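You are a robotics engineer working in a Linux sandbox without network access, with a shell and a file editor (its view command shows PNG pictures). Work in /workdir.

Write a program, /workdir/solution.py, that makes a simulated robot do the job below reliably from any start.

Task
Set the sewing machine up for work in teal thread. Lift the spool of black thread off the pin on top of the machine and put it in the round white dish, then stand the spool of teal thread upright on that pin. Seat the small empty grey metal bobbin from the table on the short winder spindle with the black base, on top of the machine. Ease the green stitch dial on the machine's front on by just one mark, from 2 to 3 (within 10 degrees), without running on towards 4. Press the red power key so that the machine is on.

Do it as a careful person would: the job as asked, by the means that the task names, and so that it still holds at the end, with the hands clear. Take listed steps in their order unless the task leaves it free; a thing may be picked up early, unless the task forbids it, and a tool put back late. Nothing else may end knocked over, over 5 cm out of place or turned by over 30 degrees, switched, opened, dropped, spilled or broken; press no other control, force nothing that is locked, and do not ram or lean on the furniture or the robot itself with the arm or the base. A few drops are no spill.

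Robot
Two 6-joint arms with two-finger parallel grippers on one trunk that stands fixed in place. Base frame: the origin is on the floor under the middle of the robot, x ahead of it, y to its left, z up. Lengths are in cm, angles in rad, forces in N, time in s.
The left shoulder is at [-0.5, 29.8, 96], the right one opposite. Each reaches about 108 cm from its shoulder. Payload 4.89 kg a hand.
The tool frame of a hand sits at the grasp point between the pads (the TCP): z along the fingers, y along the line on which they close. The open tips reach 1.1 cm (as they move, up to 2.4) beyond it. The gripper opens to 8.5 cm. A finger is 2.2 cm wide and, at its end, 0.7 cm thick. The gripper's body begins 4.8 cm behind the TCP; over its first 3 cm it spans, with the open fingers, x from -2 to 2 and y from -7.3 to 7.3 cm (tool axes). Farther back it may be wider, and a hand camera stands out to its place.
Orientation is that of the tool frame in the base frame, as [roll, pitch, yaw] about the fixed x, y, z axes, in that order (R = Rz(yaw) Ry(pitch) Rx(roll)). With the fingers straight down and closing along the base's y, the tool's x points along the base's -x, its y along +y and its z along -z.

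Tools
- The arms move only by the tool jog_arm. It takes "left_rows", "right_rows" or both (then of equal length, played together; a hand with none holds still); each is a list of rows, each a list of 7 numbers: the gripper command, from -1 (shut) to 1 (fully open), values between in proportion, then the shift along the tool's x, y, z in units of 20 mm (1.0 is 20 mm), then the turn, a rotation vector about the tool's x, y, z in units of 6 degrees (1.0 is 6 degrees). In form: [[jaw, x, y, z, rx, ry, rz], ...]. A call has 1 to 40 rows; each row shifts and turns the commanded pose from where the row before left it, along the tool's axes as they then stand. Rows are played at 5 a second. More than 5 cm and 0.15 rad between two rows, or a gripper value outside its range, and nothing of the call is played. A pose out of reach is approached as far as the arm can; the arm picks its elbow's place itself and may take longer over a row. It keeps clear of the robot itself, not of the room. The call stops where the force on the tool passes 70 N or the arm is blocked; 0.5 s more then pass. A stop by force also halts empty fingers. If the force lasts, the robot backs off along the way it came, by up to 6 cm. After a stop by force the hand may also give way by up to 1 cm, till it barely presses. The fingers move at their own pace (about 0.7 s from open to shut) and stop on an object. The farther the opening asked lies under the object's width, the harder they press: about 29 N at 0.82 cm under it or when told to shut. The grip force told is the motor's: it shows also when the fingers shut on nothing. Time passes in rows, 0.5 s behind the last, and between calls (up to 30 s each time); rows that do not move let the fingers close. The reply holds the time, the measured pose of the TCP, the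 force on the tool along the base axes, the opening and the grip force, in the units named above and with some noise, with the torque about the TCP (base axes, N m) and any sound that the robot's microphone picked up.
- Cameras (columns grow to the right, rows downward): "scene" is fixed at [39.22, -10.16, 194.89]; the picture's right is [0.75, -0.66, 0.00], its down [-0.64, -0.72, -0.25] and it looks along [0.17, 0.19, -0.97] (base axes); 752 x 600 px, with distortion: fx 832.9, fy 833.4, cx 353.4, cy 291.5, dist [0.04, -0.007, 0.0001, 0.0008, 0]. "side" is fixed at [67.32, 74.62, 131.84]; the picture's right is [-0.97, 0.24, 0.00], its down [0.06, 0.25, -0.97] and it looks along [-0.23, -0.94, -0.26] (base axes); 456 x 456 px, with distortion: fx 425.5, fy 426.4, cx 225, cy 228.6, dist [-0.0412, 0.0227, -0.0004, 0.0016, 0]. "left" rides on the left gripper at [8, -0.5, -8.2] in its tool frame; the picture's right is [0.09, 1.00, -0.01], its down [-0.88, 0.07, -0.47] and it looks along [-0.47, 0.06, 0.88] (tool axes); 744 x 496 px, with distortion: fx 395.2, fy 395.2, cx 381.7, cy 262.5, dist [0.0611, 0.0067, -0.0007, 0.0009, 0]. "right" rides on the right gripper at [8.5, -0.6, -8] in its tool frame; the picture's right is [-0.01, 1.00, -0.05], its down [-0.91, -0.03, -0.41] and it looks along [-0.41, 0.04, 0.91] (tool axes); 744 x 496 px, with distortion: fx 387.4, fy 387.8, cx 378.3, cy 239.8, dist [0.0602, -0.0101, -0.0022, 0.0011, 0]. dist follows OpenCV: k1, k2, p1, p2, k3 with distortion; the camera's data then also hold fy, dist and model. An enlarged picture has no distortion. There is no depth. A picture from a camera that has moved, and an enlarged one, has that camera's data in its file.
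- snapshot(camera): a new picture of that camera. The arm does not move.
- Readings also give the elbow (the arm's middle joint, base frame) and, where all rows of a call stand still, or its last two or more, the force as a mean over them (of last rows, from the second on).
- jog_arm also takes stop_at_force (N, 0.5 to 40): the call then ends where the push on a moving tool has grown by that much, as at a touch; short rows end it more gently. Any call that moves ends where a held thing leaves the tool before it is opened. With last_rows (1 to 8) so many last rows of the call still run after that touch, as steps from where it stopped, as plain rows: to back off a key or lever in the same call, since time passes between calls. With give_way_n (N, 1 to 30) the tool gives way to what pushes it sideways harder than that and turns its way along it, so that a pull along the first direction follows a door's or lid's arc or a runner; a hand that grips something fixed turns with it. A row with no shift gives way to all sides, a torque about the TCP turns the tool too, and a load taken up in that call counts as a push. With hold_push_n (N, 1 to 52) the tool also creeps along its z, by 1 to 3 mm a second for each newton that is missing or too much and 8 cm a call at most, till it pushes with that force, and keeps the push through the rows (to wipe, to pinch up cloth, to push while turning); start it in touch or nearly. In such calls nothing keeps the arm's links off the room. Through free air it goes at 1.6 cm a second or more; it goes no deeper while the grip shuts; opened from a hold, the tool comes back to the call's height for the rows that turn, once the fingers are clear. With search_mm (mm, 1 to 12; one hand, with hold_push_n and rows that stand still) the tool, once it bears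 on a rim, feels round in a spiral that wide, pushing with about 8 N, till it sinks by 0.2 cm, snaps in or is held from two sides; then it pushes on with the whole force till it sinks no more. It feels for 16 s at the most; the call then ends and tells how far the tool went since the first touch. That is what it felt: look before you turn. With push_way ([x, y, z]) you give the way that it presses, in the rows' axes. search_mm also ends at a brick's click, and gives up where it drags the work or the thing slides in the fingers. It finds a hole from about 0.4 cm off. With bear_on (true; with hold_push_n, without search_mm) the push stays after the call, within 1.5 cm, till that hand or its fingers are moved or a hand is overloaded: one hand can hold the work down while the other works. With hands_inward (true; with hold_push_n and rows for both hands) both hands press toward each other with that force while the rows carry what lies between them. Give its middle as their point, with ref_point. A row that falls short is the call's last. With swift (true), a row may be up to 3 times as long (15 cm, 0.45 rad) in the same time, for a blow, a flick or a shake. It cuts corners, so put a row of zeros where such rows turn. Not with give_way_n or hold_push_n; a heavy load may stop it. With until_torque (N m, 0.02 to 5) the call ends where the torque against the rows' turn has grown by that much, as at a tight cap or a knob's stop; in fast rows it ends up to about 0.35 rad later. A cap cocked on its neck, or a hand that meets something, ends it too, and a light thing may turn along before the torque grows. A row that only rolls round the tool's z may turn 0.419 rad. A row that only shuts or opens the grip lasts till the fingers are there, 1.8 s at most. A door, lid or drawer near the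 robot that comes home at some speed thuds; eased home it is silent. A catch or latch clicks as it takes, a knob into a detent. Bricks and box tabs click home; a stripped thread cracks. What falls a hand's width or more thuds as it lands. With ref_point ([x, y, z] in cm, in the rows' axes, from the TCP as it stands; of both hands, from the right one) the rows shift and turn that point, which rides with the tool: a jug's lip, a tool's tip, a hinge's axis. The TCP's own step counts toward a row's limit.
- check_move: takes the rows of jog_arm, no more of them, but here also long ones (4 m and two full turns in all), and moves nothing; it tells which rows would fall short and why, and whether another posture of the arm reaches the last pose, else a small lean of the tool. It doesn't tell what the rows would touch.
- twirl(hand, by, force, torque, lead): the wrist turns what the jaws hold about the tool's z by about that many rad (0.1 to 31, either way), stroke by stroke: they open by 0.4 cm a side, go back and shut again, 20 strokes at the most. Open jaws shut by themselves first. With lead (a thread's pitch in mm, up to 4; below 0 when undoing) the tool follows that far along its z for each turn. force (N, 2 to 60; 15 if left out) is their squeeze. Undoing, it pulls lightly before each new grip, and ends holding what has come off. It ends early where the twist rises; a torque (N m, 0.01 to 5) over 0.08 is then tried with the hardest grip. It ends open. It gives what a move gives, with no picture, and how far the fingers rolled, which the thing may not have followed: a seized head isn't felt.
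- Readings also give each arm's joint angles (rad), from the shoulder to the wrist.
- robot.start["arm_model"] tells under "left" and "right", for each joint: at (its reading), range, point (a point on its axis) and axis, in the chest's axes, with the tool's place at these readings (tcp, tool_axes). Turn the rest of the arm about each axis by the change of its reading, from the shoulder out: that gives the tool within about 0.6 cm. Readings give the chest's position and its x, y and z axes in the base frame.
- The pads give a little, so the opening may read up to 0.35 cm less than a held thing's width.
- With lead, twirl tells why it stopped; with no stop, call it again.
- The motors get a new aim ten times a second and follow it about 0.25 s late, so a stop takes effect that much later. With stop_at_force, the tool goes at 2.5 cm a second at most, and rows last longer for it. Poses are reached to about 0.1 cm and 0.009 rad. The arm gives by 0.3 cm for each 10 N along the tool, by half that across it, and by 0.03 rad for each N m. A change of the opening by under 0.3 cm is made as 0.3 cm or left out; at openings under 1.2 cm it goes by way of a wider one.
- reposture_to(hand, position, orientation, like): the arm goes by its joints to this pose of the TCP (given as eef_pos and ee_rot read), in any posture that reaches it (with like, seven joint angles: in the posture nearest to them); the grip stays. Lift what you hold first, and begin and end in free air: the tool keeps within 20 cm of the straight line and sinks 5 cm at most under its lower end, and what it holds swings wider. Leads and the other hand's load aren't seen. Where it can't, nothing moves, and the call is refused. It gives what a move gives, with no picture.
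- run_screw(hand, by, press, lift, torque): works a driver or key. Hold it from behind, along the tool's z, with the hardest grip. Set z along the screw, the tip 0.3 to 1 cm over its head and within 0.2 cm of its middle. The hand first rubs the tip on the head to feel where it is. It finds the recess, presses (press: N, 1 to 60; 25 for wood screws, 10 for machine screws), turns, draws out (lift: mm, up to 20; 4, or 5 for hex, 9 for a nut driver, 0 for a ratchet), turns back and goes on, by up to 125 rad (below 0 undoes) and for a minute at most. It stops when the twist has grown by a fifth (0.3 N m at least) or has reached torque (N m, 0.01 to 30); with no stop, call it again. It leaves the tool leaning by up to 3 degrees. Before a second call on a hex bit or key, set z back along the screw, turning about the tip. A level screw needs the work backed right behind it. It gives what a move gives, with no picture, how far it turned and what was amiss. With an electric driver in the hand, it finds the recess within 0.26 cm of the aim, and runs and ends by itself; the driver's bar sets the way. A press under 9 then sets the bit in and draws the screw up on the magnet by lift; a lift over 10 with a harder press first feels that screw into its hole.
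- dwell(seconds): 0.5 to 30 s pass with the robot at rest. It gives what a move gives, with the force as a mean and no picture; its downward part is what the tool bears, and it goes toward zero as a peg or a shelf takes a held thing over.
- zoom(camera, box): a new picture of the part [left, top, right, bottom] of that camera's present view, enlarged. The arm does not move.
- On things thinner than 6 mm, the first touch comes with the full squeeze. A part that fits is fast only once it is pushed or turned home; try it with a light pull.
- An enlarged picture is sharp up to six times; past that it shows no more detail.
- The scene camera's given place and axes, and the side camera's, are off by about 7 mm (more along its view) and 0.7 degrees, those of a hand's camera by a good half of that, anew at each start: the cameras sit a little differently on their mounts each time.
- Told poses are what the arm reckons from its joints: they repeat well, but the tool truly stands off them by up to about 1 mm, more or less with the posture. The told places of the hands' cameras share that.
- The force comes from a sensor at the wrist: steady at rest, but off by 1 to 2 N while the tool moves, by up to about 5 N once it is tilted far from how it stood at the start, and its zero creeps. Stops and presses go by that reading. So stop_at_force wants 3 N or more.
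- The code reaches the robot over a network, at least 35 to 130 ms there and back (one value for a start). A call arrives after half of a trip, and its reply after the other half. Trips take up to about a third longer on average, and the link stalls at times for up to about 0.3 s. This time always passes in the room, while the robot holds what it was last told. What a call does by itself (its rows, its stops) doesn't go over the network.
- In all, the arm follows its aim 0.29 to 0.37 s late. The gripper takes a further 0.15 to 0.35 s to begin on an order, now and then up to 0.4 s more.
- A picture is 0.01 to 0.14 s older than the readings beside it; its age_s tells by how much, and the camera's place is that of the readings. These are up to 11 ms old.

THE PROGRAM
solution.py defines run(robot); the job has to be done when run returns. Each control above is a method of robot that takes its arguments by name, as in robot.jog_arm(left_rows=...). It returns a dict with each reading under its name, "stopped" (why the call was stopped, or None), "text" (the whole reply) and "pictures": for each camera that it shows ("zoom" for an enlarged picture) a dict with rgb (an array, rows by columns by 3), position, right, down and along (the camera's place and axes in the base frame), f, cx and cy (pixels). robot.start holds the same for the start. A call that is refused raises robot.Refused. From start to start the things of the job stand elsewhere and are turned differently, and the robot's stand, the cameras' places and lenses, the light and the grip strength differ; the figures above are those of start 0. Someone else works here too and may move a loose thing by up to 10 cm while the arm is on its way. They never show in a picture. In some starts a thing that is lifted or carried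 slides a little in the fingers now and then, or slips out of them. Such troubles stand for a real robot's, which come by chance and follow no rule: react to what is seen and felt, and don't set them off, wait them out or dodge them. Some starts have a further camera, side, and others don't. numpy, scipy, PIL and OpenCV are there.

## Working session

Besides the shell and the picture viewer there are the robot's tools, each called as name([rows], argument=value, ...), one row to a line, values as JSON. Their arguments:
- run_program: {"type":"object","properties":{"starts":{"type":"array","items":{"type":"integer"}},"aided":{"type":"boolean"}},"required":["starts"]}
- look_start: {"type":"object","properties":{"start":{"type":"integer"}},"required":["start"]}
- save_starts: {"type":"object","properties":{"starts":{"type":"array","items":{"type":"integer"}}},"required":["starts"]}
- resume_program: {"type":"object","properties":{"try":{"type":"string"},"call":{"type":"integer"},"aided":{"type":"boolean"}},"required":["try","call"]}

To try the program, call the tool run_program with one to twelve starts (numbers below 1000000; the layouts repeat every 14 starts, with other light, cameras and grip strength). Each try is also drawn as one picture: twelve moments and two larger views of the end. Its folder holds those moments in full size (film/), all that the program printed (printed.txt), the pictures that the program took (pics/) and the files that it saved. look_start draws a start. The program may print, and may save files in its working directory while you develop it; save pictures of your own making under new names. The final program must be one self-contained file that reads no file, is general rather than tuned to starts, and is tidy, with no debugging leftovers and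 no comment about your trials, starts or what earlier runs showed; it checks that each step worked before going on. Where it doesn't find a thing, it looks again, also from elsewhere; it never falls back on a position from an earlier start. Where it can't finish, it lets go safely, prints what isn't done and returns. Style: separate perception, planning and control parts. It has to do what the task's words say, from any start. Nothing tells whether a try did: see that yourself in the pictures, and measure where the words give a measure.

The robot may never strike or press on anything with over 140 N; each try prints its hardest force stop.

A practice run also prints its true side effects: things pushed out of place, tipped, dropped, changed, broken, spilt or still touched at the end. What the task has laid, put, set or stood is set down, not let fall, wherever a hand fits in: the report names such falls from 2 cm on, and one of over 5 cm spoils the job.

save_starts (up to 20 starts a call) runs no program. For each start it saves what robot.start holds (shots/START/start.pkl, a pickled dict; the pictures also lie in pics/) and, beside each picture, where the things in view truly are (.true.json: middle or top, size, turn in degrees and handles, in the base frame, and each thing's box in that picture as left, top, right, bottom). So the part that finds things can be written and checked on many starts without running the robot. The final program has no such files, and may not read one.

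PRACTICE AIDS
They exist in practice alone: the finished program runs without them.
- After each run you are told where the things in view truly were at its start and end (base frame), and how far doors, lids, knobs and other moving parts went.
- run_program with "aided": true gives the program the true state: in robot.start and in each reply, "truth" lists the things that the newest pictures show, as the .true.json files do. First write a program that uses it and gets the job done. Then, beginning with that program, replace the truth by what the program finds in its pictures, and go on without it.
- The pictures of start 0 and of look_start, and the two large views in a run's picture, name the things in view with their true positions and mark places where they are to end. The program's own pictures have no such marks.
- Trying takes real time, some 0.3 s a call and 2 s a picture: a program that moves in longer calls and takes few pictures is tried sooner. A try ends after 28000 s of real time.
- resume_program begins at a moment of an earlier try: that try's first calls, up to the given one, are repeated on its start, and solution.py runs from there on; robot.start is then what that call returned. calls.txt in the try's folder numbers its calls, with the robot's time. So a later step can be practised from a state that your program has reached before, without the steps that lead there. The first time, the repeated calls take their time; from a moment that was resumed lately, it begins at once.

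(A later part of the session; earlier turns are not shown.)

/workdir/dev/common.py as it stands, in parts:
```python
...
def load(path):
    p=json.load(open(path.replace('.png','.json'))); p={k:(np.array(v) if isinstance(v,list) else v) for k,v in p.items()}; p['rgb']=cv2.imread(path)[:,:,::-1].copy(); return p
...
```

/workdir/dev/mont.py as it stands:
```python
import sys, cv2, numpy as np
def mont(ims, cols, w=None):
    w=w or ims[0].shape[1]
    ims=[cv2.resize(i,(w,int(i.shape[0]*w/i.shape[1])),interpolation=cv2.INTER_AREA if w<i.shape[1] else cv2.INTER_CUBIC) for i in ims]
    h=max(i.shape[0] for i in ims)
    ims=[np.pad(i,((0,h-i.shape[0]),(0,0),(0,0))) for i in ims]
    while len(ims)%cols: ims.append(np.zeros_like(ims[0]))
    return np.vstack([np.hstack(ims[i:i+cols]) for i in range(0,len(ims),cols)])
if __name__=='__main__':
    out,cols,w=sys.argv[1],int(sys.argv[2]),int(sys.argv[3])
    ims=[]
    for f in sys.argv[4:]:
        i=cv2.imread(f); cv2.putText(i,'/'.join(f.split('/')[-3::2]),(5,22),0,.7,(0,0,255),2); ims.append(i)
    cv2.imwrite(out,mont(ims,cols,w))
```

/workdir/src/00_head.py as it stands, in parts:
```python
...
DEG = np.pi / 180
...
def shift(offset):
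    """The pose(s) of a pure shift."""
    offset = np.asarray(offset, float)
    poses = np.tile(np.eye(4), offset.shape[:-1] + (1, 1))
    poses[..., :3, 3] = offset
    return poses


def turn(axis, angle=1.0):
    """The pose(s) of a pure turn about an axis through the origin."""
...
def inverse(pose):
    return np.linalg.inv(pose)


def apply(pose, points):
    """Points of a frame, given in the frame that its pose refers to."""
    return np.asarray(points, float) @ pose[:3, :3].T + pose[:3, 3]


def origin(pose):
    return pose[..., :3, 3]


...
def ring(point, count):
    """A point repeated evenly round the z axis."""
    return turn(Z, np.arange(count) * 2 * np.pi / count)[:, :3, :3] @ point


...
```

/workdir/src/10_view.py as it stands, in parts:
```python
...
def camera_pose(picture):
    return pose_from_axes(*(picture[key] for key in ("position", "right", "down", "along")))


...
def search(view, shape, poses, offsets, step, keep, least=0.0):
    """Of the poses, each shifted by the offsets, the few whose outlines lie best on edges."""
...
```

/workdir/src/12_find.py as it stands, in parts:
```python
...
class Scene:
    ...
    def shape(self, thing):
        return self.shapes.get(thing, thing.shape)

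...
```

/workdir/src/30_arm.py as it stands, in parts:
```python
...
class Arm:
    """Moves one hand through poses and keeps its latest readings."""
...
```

View /tmp/m.png

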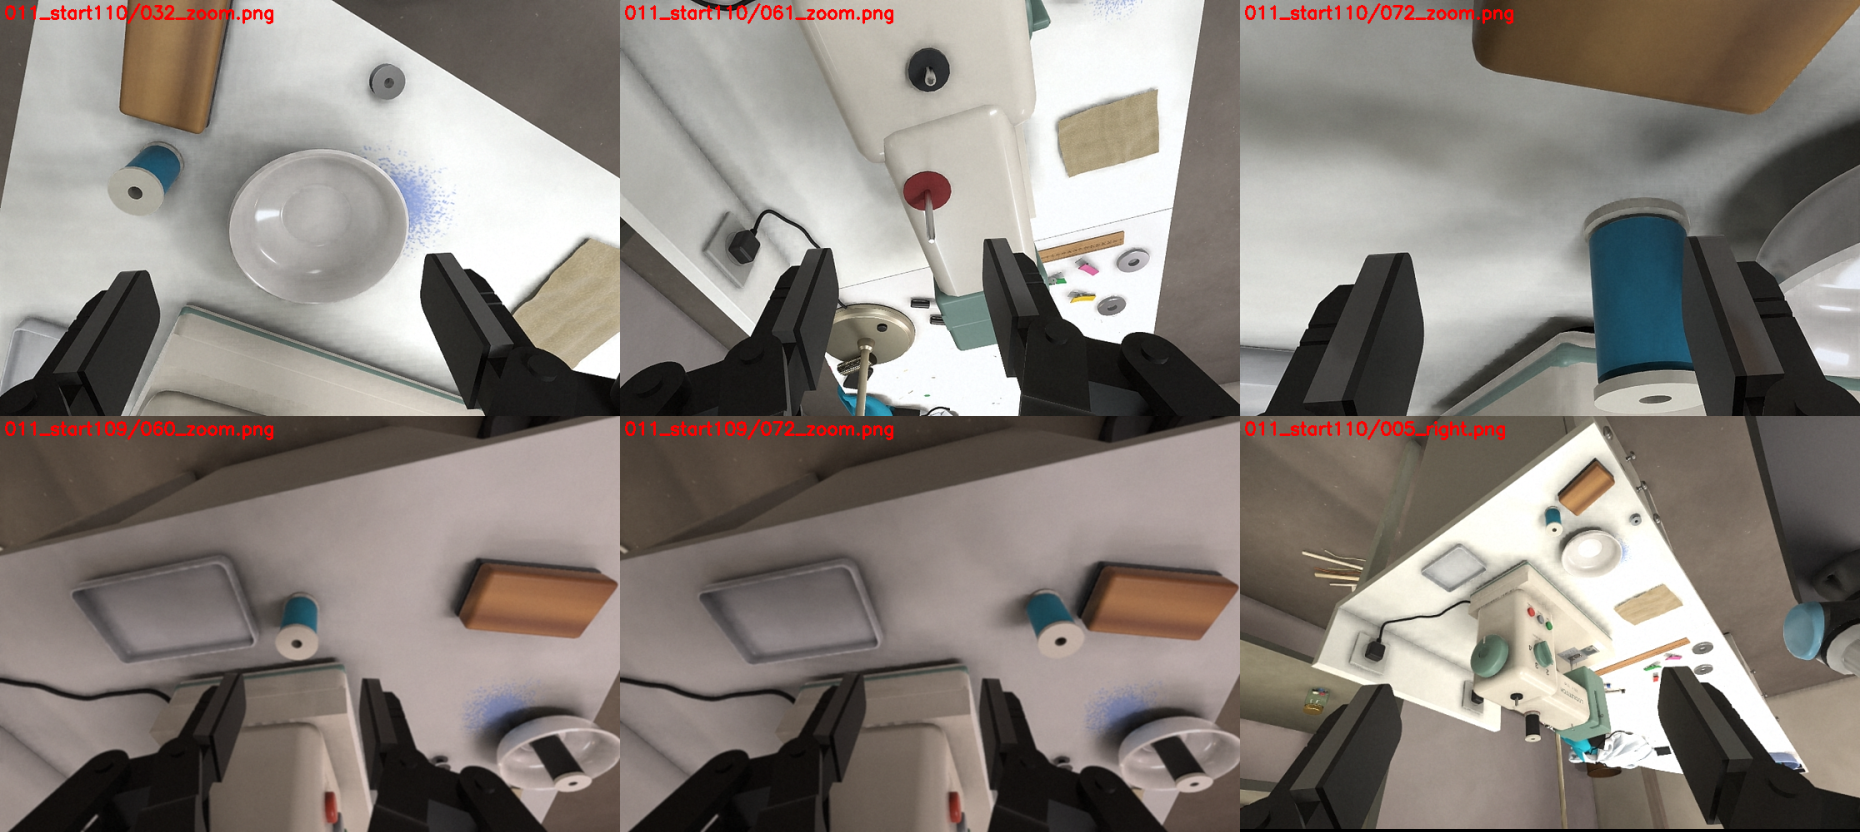

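```bash
cd /workdir && cat > dev/stats.py <<'EOF'
import glob,re,sys,collections,numpy as np
S=collections.defaultdict(list)
for d in sorted(sum([glob.glob(f'/workdir/runs/{a}*') for a in sys.argv[1:]],[])):
    for l in open(d+'/log.txt'):
        m=re.search(r'resting (.*?) (\d+) \((\w+),\) \{\} (\[.*\]) cpu',l)
        if m:
            f=eval(m[4]); S['rest',m[1],m[2],m[3]].append((f[0][1] if f else 0,d.split('/')[-1]))
            S['2nd',m[1],m[2],m[3]].append((-f[1][1] if len(f)>1 else 0,d.split('/')[-1]))
        m=re.search(r'locate (\w+) r ?(\d\.\d)\d* q ([\d.]+)',l)
        if m: S['loc',m[1],m[2]].append((float(m[3]),d.split('/')[-1]))
for k in sorted(S):
    v=sorted(S[k]); print(k,len(v),'med',v[len(v)//2][0],' '.join('%.2f(%s)'%(a,b.replace('_start','/')) for a,b in v[:5]))
EOF
python dev/stats.py 009 010 011
```

```text
('2nd', 'black spool', '13', 'False') 33 med -0.18 -0.44(011/102) -0.37(009/4) -0.25(011/105) -0.23(011/110) -0.22(011/105)
('2nd', 'black spool', '13', 'True') 5 med -0.19 -0.24(009/1) -0.19(009/2) -0.19(009/3) -0.18(009/2) -0.18(009/3)
('2nd', 'black spool', '40', 'False') 3 med -0.69 -0.81(009/2) -0.69(009/3) -0.23(009/1)
('2nd', 'bobbin', '13', 'False') 29 med -0.26 -0.43(010/22) -0.32(009/2) -0.32(010/13) -0.32(011/102) -0.32(011/110)
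('2nd', 'bobbin', '40', 'False') 26 med -0.46 -0.62(009/7) -0.60(011/112) -0.57(011/103) -0.56(010/10) -0.55(011/105)
('2nd', 'dish', '13', 'False') 28 med -0.39 -0.61(010/10) -0.57(009/4) -0.54(009/1) -0.54(011/102) -0.53(011/104)
('2nd', 'dish', '2', 'False') 26 med 0 -0.71(010/11) -0.47(010/22) -0.33(011/107) -0.27(010/9) -0.27(011/112)
('2nd', 'dish', '3', 'False') 26 med 0 -0.58(011/108) -0.56(011/104) -0.49(010/13) -0.45(010/6) -0.44(011/111)
('2nd', 'dish', '40', 'False') 26 med -0.5 -0.68(009/8) -0.59(009/7) -0.59(011/109) -0.58(010/6) -0.56(010/12)
('2nd', 'teal spool', '13', 'False') 33 med -0.1 -0.27(011/101) -0.21(009/7) -0.19(011/104) -0.15(010/12) -0.14(011/110)
('2nd', 'teal spool', '13', 'True') 2 med -0.06 -0.06(011/101) -0.06(011/110)
('2nd', 'teal spool', '40', 'False') 31 med -0.31 -0.56(009/7) -0.45(011/106) -0.41(010/5) -0.37(009/4) -0.37(011/111)
('loc', 'confirm', '1.0') 58 med 0.95 0.08(010/12) 0.10(011/105) 0.15(011/108) 0.87(011/111) 0.89(010/12)
('loc', 'confirm', '1.5') 114 med 0.85 0.10(011/109) 0.16(011/110) 0.17(010/10) 0.17(010/22) 0.18(010/5)
('loc', 'place', '1.0') 26 med 0.87 0.81(009/8) 0.83(009/3) 0.83(010/22) 0.83(010/9) 0.83(011/111)
('loc', 'place', '1.5') 52 med 0.85 0.74(010/9) 0.76(009/8) 0.78(010/22) 0.79(010/12) 0.80(010/9)
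('loc', 'sight_load', '1.0') 27 med 0.84 0.76(009/7) 0.78(009/3) 0.78(009/4) 0.78(011/109) 0.79(011/102)
('loc', 'sight_load', '1.5') 52 med 0.83 0.63(011/105) 0.70(011/106) 0.76(009/3) 0.77(011/108) 0.78(009/4)
('loc', 'sight_machine_top', '1.1') 156 med 0.88 0.56(011/101) 0.65(011/109) 0.71(010/22) 0.74(011/111) 0.76(011/109)
('loc', 'sight_machine_top', '1.5') 156 med 0.85 0.12(011/101) 0.64(011/111) 0.75(010/9) 0.76(010/9) 0.77(011/112)
('loc', 'sight_part', '0.9') 26 med 0.76 0.63(011/109) 0.69(011/112) 0.70(009/3) 0.71(010/22) 0.71(011/104)
('loc', 'sight_part', '1.1') 27 med 0.92 0.84(009/4) 0.85(009/8) 0.86(009/8) 0.87(011/106) 0.88(009/7)
('loc', 'sight_part', '1.6') 26 med 0.94 0.63(011/101) 0.90(009/3) 0.90(010/5) 0.90(011/108) 0.91(010/6)
('loc', 'sight_part', '2.4') 52 med 0.98 0.78(010/11) 0.93(011/104) 0.94(009/1) 0.94(009/4) 0.95(009/7)
('loc', 'spot', '1.0') 29 med 0.94 0.87(009/3) 0.89(010/13) 0.90(010/12) 0.90(011/105) 0.90(011/107)
('loc', 'spot', '1.5') 59 med 0.86 0.77(011/111) 0.78(009/4) 0.78(010/10) 0.78(010/22) 0.79(010/9)
('rest', 'black spool', '13', 'False') 33 med 0.71 0.15(009/3) 0.16(009/2) 0.37(009/1) 0.37(009/3) 0.38(009/2)
('rest', 'black spool', '13', 'True') 5 med 0.24 0.19(009/2) 0.19(009/3) 0.24(009/3) 0.25(009/1) 0.30(009/2)
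('rest', 'black spool', '40', 'False') 3 med 0.8 0.67(009/1) 0.80(009/3) 0.88(009/2)
('rest', 'bobbin', '13', 'False') 29 med 0.89 0.82(011/105) 0.82(011/106) 0.82(011/108) 0.85(009/3) 0.85(011/101)
('rest', 'bobbin', '40', 'False') 26 med 0.88 0.64(011/106) 0.71(010/13) 0.71(011/107) 0.72(009/8) 0.72(011/101)
('rest', 'dish', '13', 'False') 28 med 0.95 0.70(011/105) 0.92(011/101) 0.92(011/105) 0.93(011/111) 0.94(010/10)
('rest', 'dish', '2', 'False') 26 med 0.97 0.82(011/101) 0.89(009/8) 0.93(011/111) 0.94(011/103) 0.94(011/105)
('rest', 'dish', '3', 'False') 26 med 0.94 0.24(011/105) 0.46(010/11) 0.69(011/110) 0.81(009/3) 0.81(010/12)
('rest', 'dish', '40', 'False') 26 med 0.92 0.76(010/13) 0.77(010/6) 0.77(011/108) 0.79(010/22) 0.82(011/101)
('rest', 'teal spool', '13', 'False') 33 med 0.7 0.13(011/110) 0.15(011/101) 0.59(010/22) 0.59(010/5) 0.62(010/5)
('rest', 'teal spool', '13', 'True') 2 med 0.07 0.06(011/101) 0.07(011/110)
('rest', 'teal spool', '40', 'False') 31 med 0.62 0.25(010/6) 0.28(009/4) 0.39(010/11) 0.46(011/108) 0.47(009/4)
```

```bash
cd /workdir && grep -n "sight_machine_top\|correction\|miss max\|sight_part" runs/011_start101/log.txt | cut -c1-140; grep -n "miss max" runs/011*/log.txt | awk '{print $(NF-5),$(NF-2)}' | tr '\n' ';'
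```

```text
6:[8]   locate sight_machine_top r1.185 q 0.91 [ 69.49  -3.42 107.58] d [-0.72 -0.42  1.08] lean 0.00
7:[9]   locate sight_machine_top r1.540 q 0.84 [ 72.1    4.47 110.32] d [-0.78 -0.48  1.15] lean 0.00
9:[11]   locate sight_machine_top r1.185 q 0.92 [ 70.44  -3.99 107.39] d [ 0.94 -0.56 -0.19] lean 0.00
10:[12]   locate sight_machine_top r1.540 q 0.89 [ 73.08   3.95 110.07] d [ 0.96 -0.59 -0.18] lean 0.00
12:[14]   locate sight_machine_top r1.185 q 0.84 [ 69.46  -3.49 107.41] d [-0.03 -0.07 -0.17] lean 0.00
13:[15]   locate sight_machine_top r1.540 q 0.87 [ 72.1    4.44 110.09] d [-0.02 -0.1  -0.16] lean 0.00
15:[17]   locate sight_machine_top r1.185 q 0.95 [ 69.17  -2.46 107.58] d [-0.32  0.97  0.  ] lean 0.00
16:[18]   locate sight_machine_top r1.540 q 0.87 [ 71.77   5.47 110.34] d [-0.35  0.93  0.09] lean 0.00
18:[20]   locate sight_machine_top r1.185 q 0.92 [ 69.63  -1.53 107.53] d [ 0.14  1.89 -0.05] lean 0.00
19:[21]   locate sight_machine_top r1.540 q 0.88 [ 72.22   6.43 110.35] d [0.1  1.89 0.11] lean 0.00
21:[23]   locate sight_machine_top r1.185 q 0.56 [ 71.15  -1.58 108.47] d [1.66 1.84 0.89] lean 0.00
22:[24]   locate sight_machine_top r1.540 q 0.12 [ 74.07   5.21 110.69] d [1.95 0.68 0.44] lean 0.00
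23:[24]   correction [-0.05  0.67  1.27] [-0.21 -0.12 -0.1 ]
24:[24]     5 [ 70.52  -2.52 107.15] size0.997 miss max 0.025 rms 0.012
25:[24]     5 [ 73.14   5.4  109.85] size1.000 miss max 0.011 rms 0.005
68:[62]   locate sight_part r1.680 q 0.63 [ 73.12   5.4  107.43] d [-0.04 -0.04  0.1 ] lean 0.00
103:[95]   locate sight_part r1.181 q 1.00 [ 70.54  -2.53 107.19] d [ 0.02 -0.01  0.03] lean 0.00
126:[117]   locate sight_part r2.400 q 0.99 [ 64.14  -2.63 100.5 ] d [-0.07 -0.02 -0.01] lean 0.00
137:[128]   locate sight_part r2.400 q 0.95 [ 63.81  -2.64 100.64] d [-0.4  -0.01  0.15] lean 0.00
141:[132]   locate sight_part r0.920 q 0.77 [63.96 -5.64 91.99] d [-0.2   0.06  0.08] lean 0.00
size0.997 0.025;size1.000 0.011;size0.999 0.017;size1.004 0.021;size1.003 0.020;size1.006 0.012;size1.001 0.054;size1.003 0.018;size1.000 0.031;size0.997 0.012;size1.000 0.020;size0.998 0.012;size0.998 0.030;size1.001 0.018;size0.999 0.023;size1.001 0.017;size1.005 0.171;size0.997 0.055;size0.997 0.021;size0.997 0.025;size1.002 0.033;size1.004 0.078;size0.998 0.018;size1.003 0.020;
```

View /workdir/runs/011_start101/fits0.jpg

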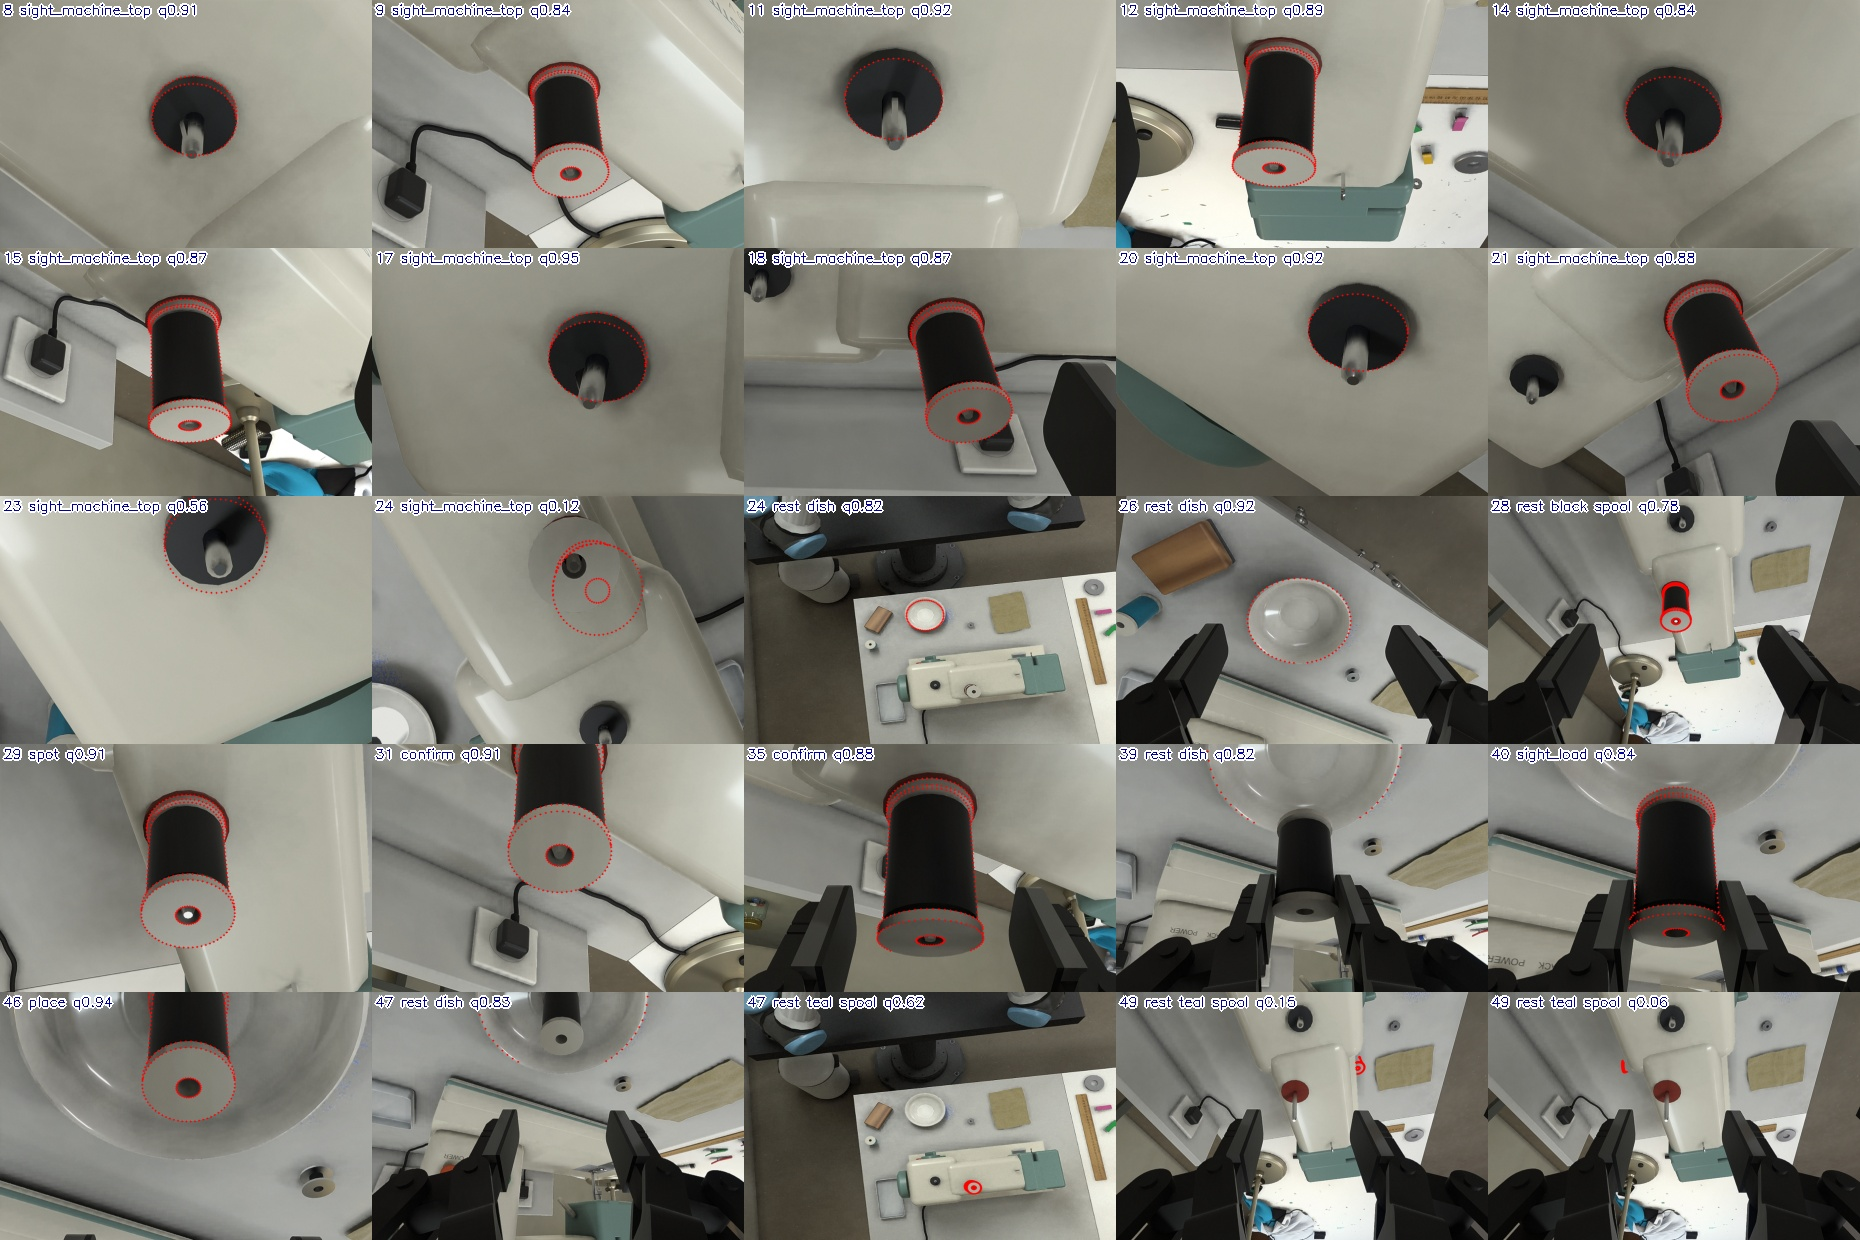

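```bash
cd /workdir && grep -h "  correction" runs/009*/log.txt runs/01*/log.txt | sed 's/.*correction//; s/[][]//g' | python -c "
import sys,numpy as np
a=np.loadtxt(sys.stdin); print(a.std(0).round(2),abs(a).max(0))"; grep "sight_machine_top r1.1" runs/011_start109/log.txt | cut -c1-120; cd dev; OMP_NUM_THREADS=1 python - <<'EOF'
from common import *
out=[]
for s in range(40):
    class R: start=pickle.load(open(f'/workdir/shots/{s}/start.pkl','rb'))
    a=Arm(R,'right'); p=R.start['pictures']['right']; m=inverse(a.pose)@camera_pose(p); h,w=p['rgb'].shape[:2]
    row=[*origin(m),np.degrees(np.arctan2(-m[0,2],m[2,2])),np.degrees(np.arctan(p['cy']/p['f'])),np.degrees(np.arctan((h-p['cy'])/p['f'])),p['f'],w,h]
    for t in(20,30,40,55):
        grip=shift((-.2,0,1))@turn(Y,t*DEG-np.pi)@shift(-2.35*Z)
        q=apply(inverse(m)@grip,ring(1.7*X-10*Z,12)); row.append(row[4]-np.degrees(np.arctan2(-q[:,1],q[:,2])).max())
    out.append(row)
out=np.array(out); print(out.min(0).round(1)); print(np.median(out,0).round(1)); print(out.max(0).round(1))
EOF
```

```text
[0.26 0.24 0.49 0.29 0.24 0.27] [0.64 0.67 1.27 0.61 0.74 0.58]
[8]   locate sight_machine_top r1.185 q 0.81 [ 74.86   1.06 106.22] d [-0.18 -0.06  0.02] lean 0.00
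[11]   locate sight_machine_top r1.185 q 0.87 [ 74.65   1.38 106.2 ] d [-0.2   0.33 -0.01] lean 0.00
[14]   locate sight_machine_top r1.185 q 0.76 [ 74.84   1.06 106.17] d [-0.02  0.01 -0.05] lean 0.00
[17]   locate sight_machine_top r1.185 q 0.77 [ 74.69   0.72 106.14] d [-0.16 -0.33 -0.08] lean 0.00
[20]   locate sight_machine_top r1.185 q 0.80 [ 74.65   0.68 106.16] d [-0.2  -0.38 -0.06] lean 0.00
[23]   locate sight_machine_top r1.185 q 0.65 [ 74.29   1.26 106.79] d [-0.57  0.21  0.57] lean 0.00
[  7.5  -0.7  -8.5  20.4  27.6  26.3 349.2 744.  496.    5.2   0.1  -4.9 -12.6]
[  8.2  -0.1  -8.2  24.8  31.   31.9 405.2 744.  496.   13.9   8.9   3.8  -3.9]
[  8.6   0.5  -7.8  30.5  35.5  35.6 472.3 744.  496.   21.1  16.2  11.3   4.1]
```

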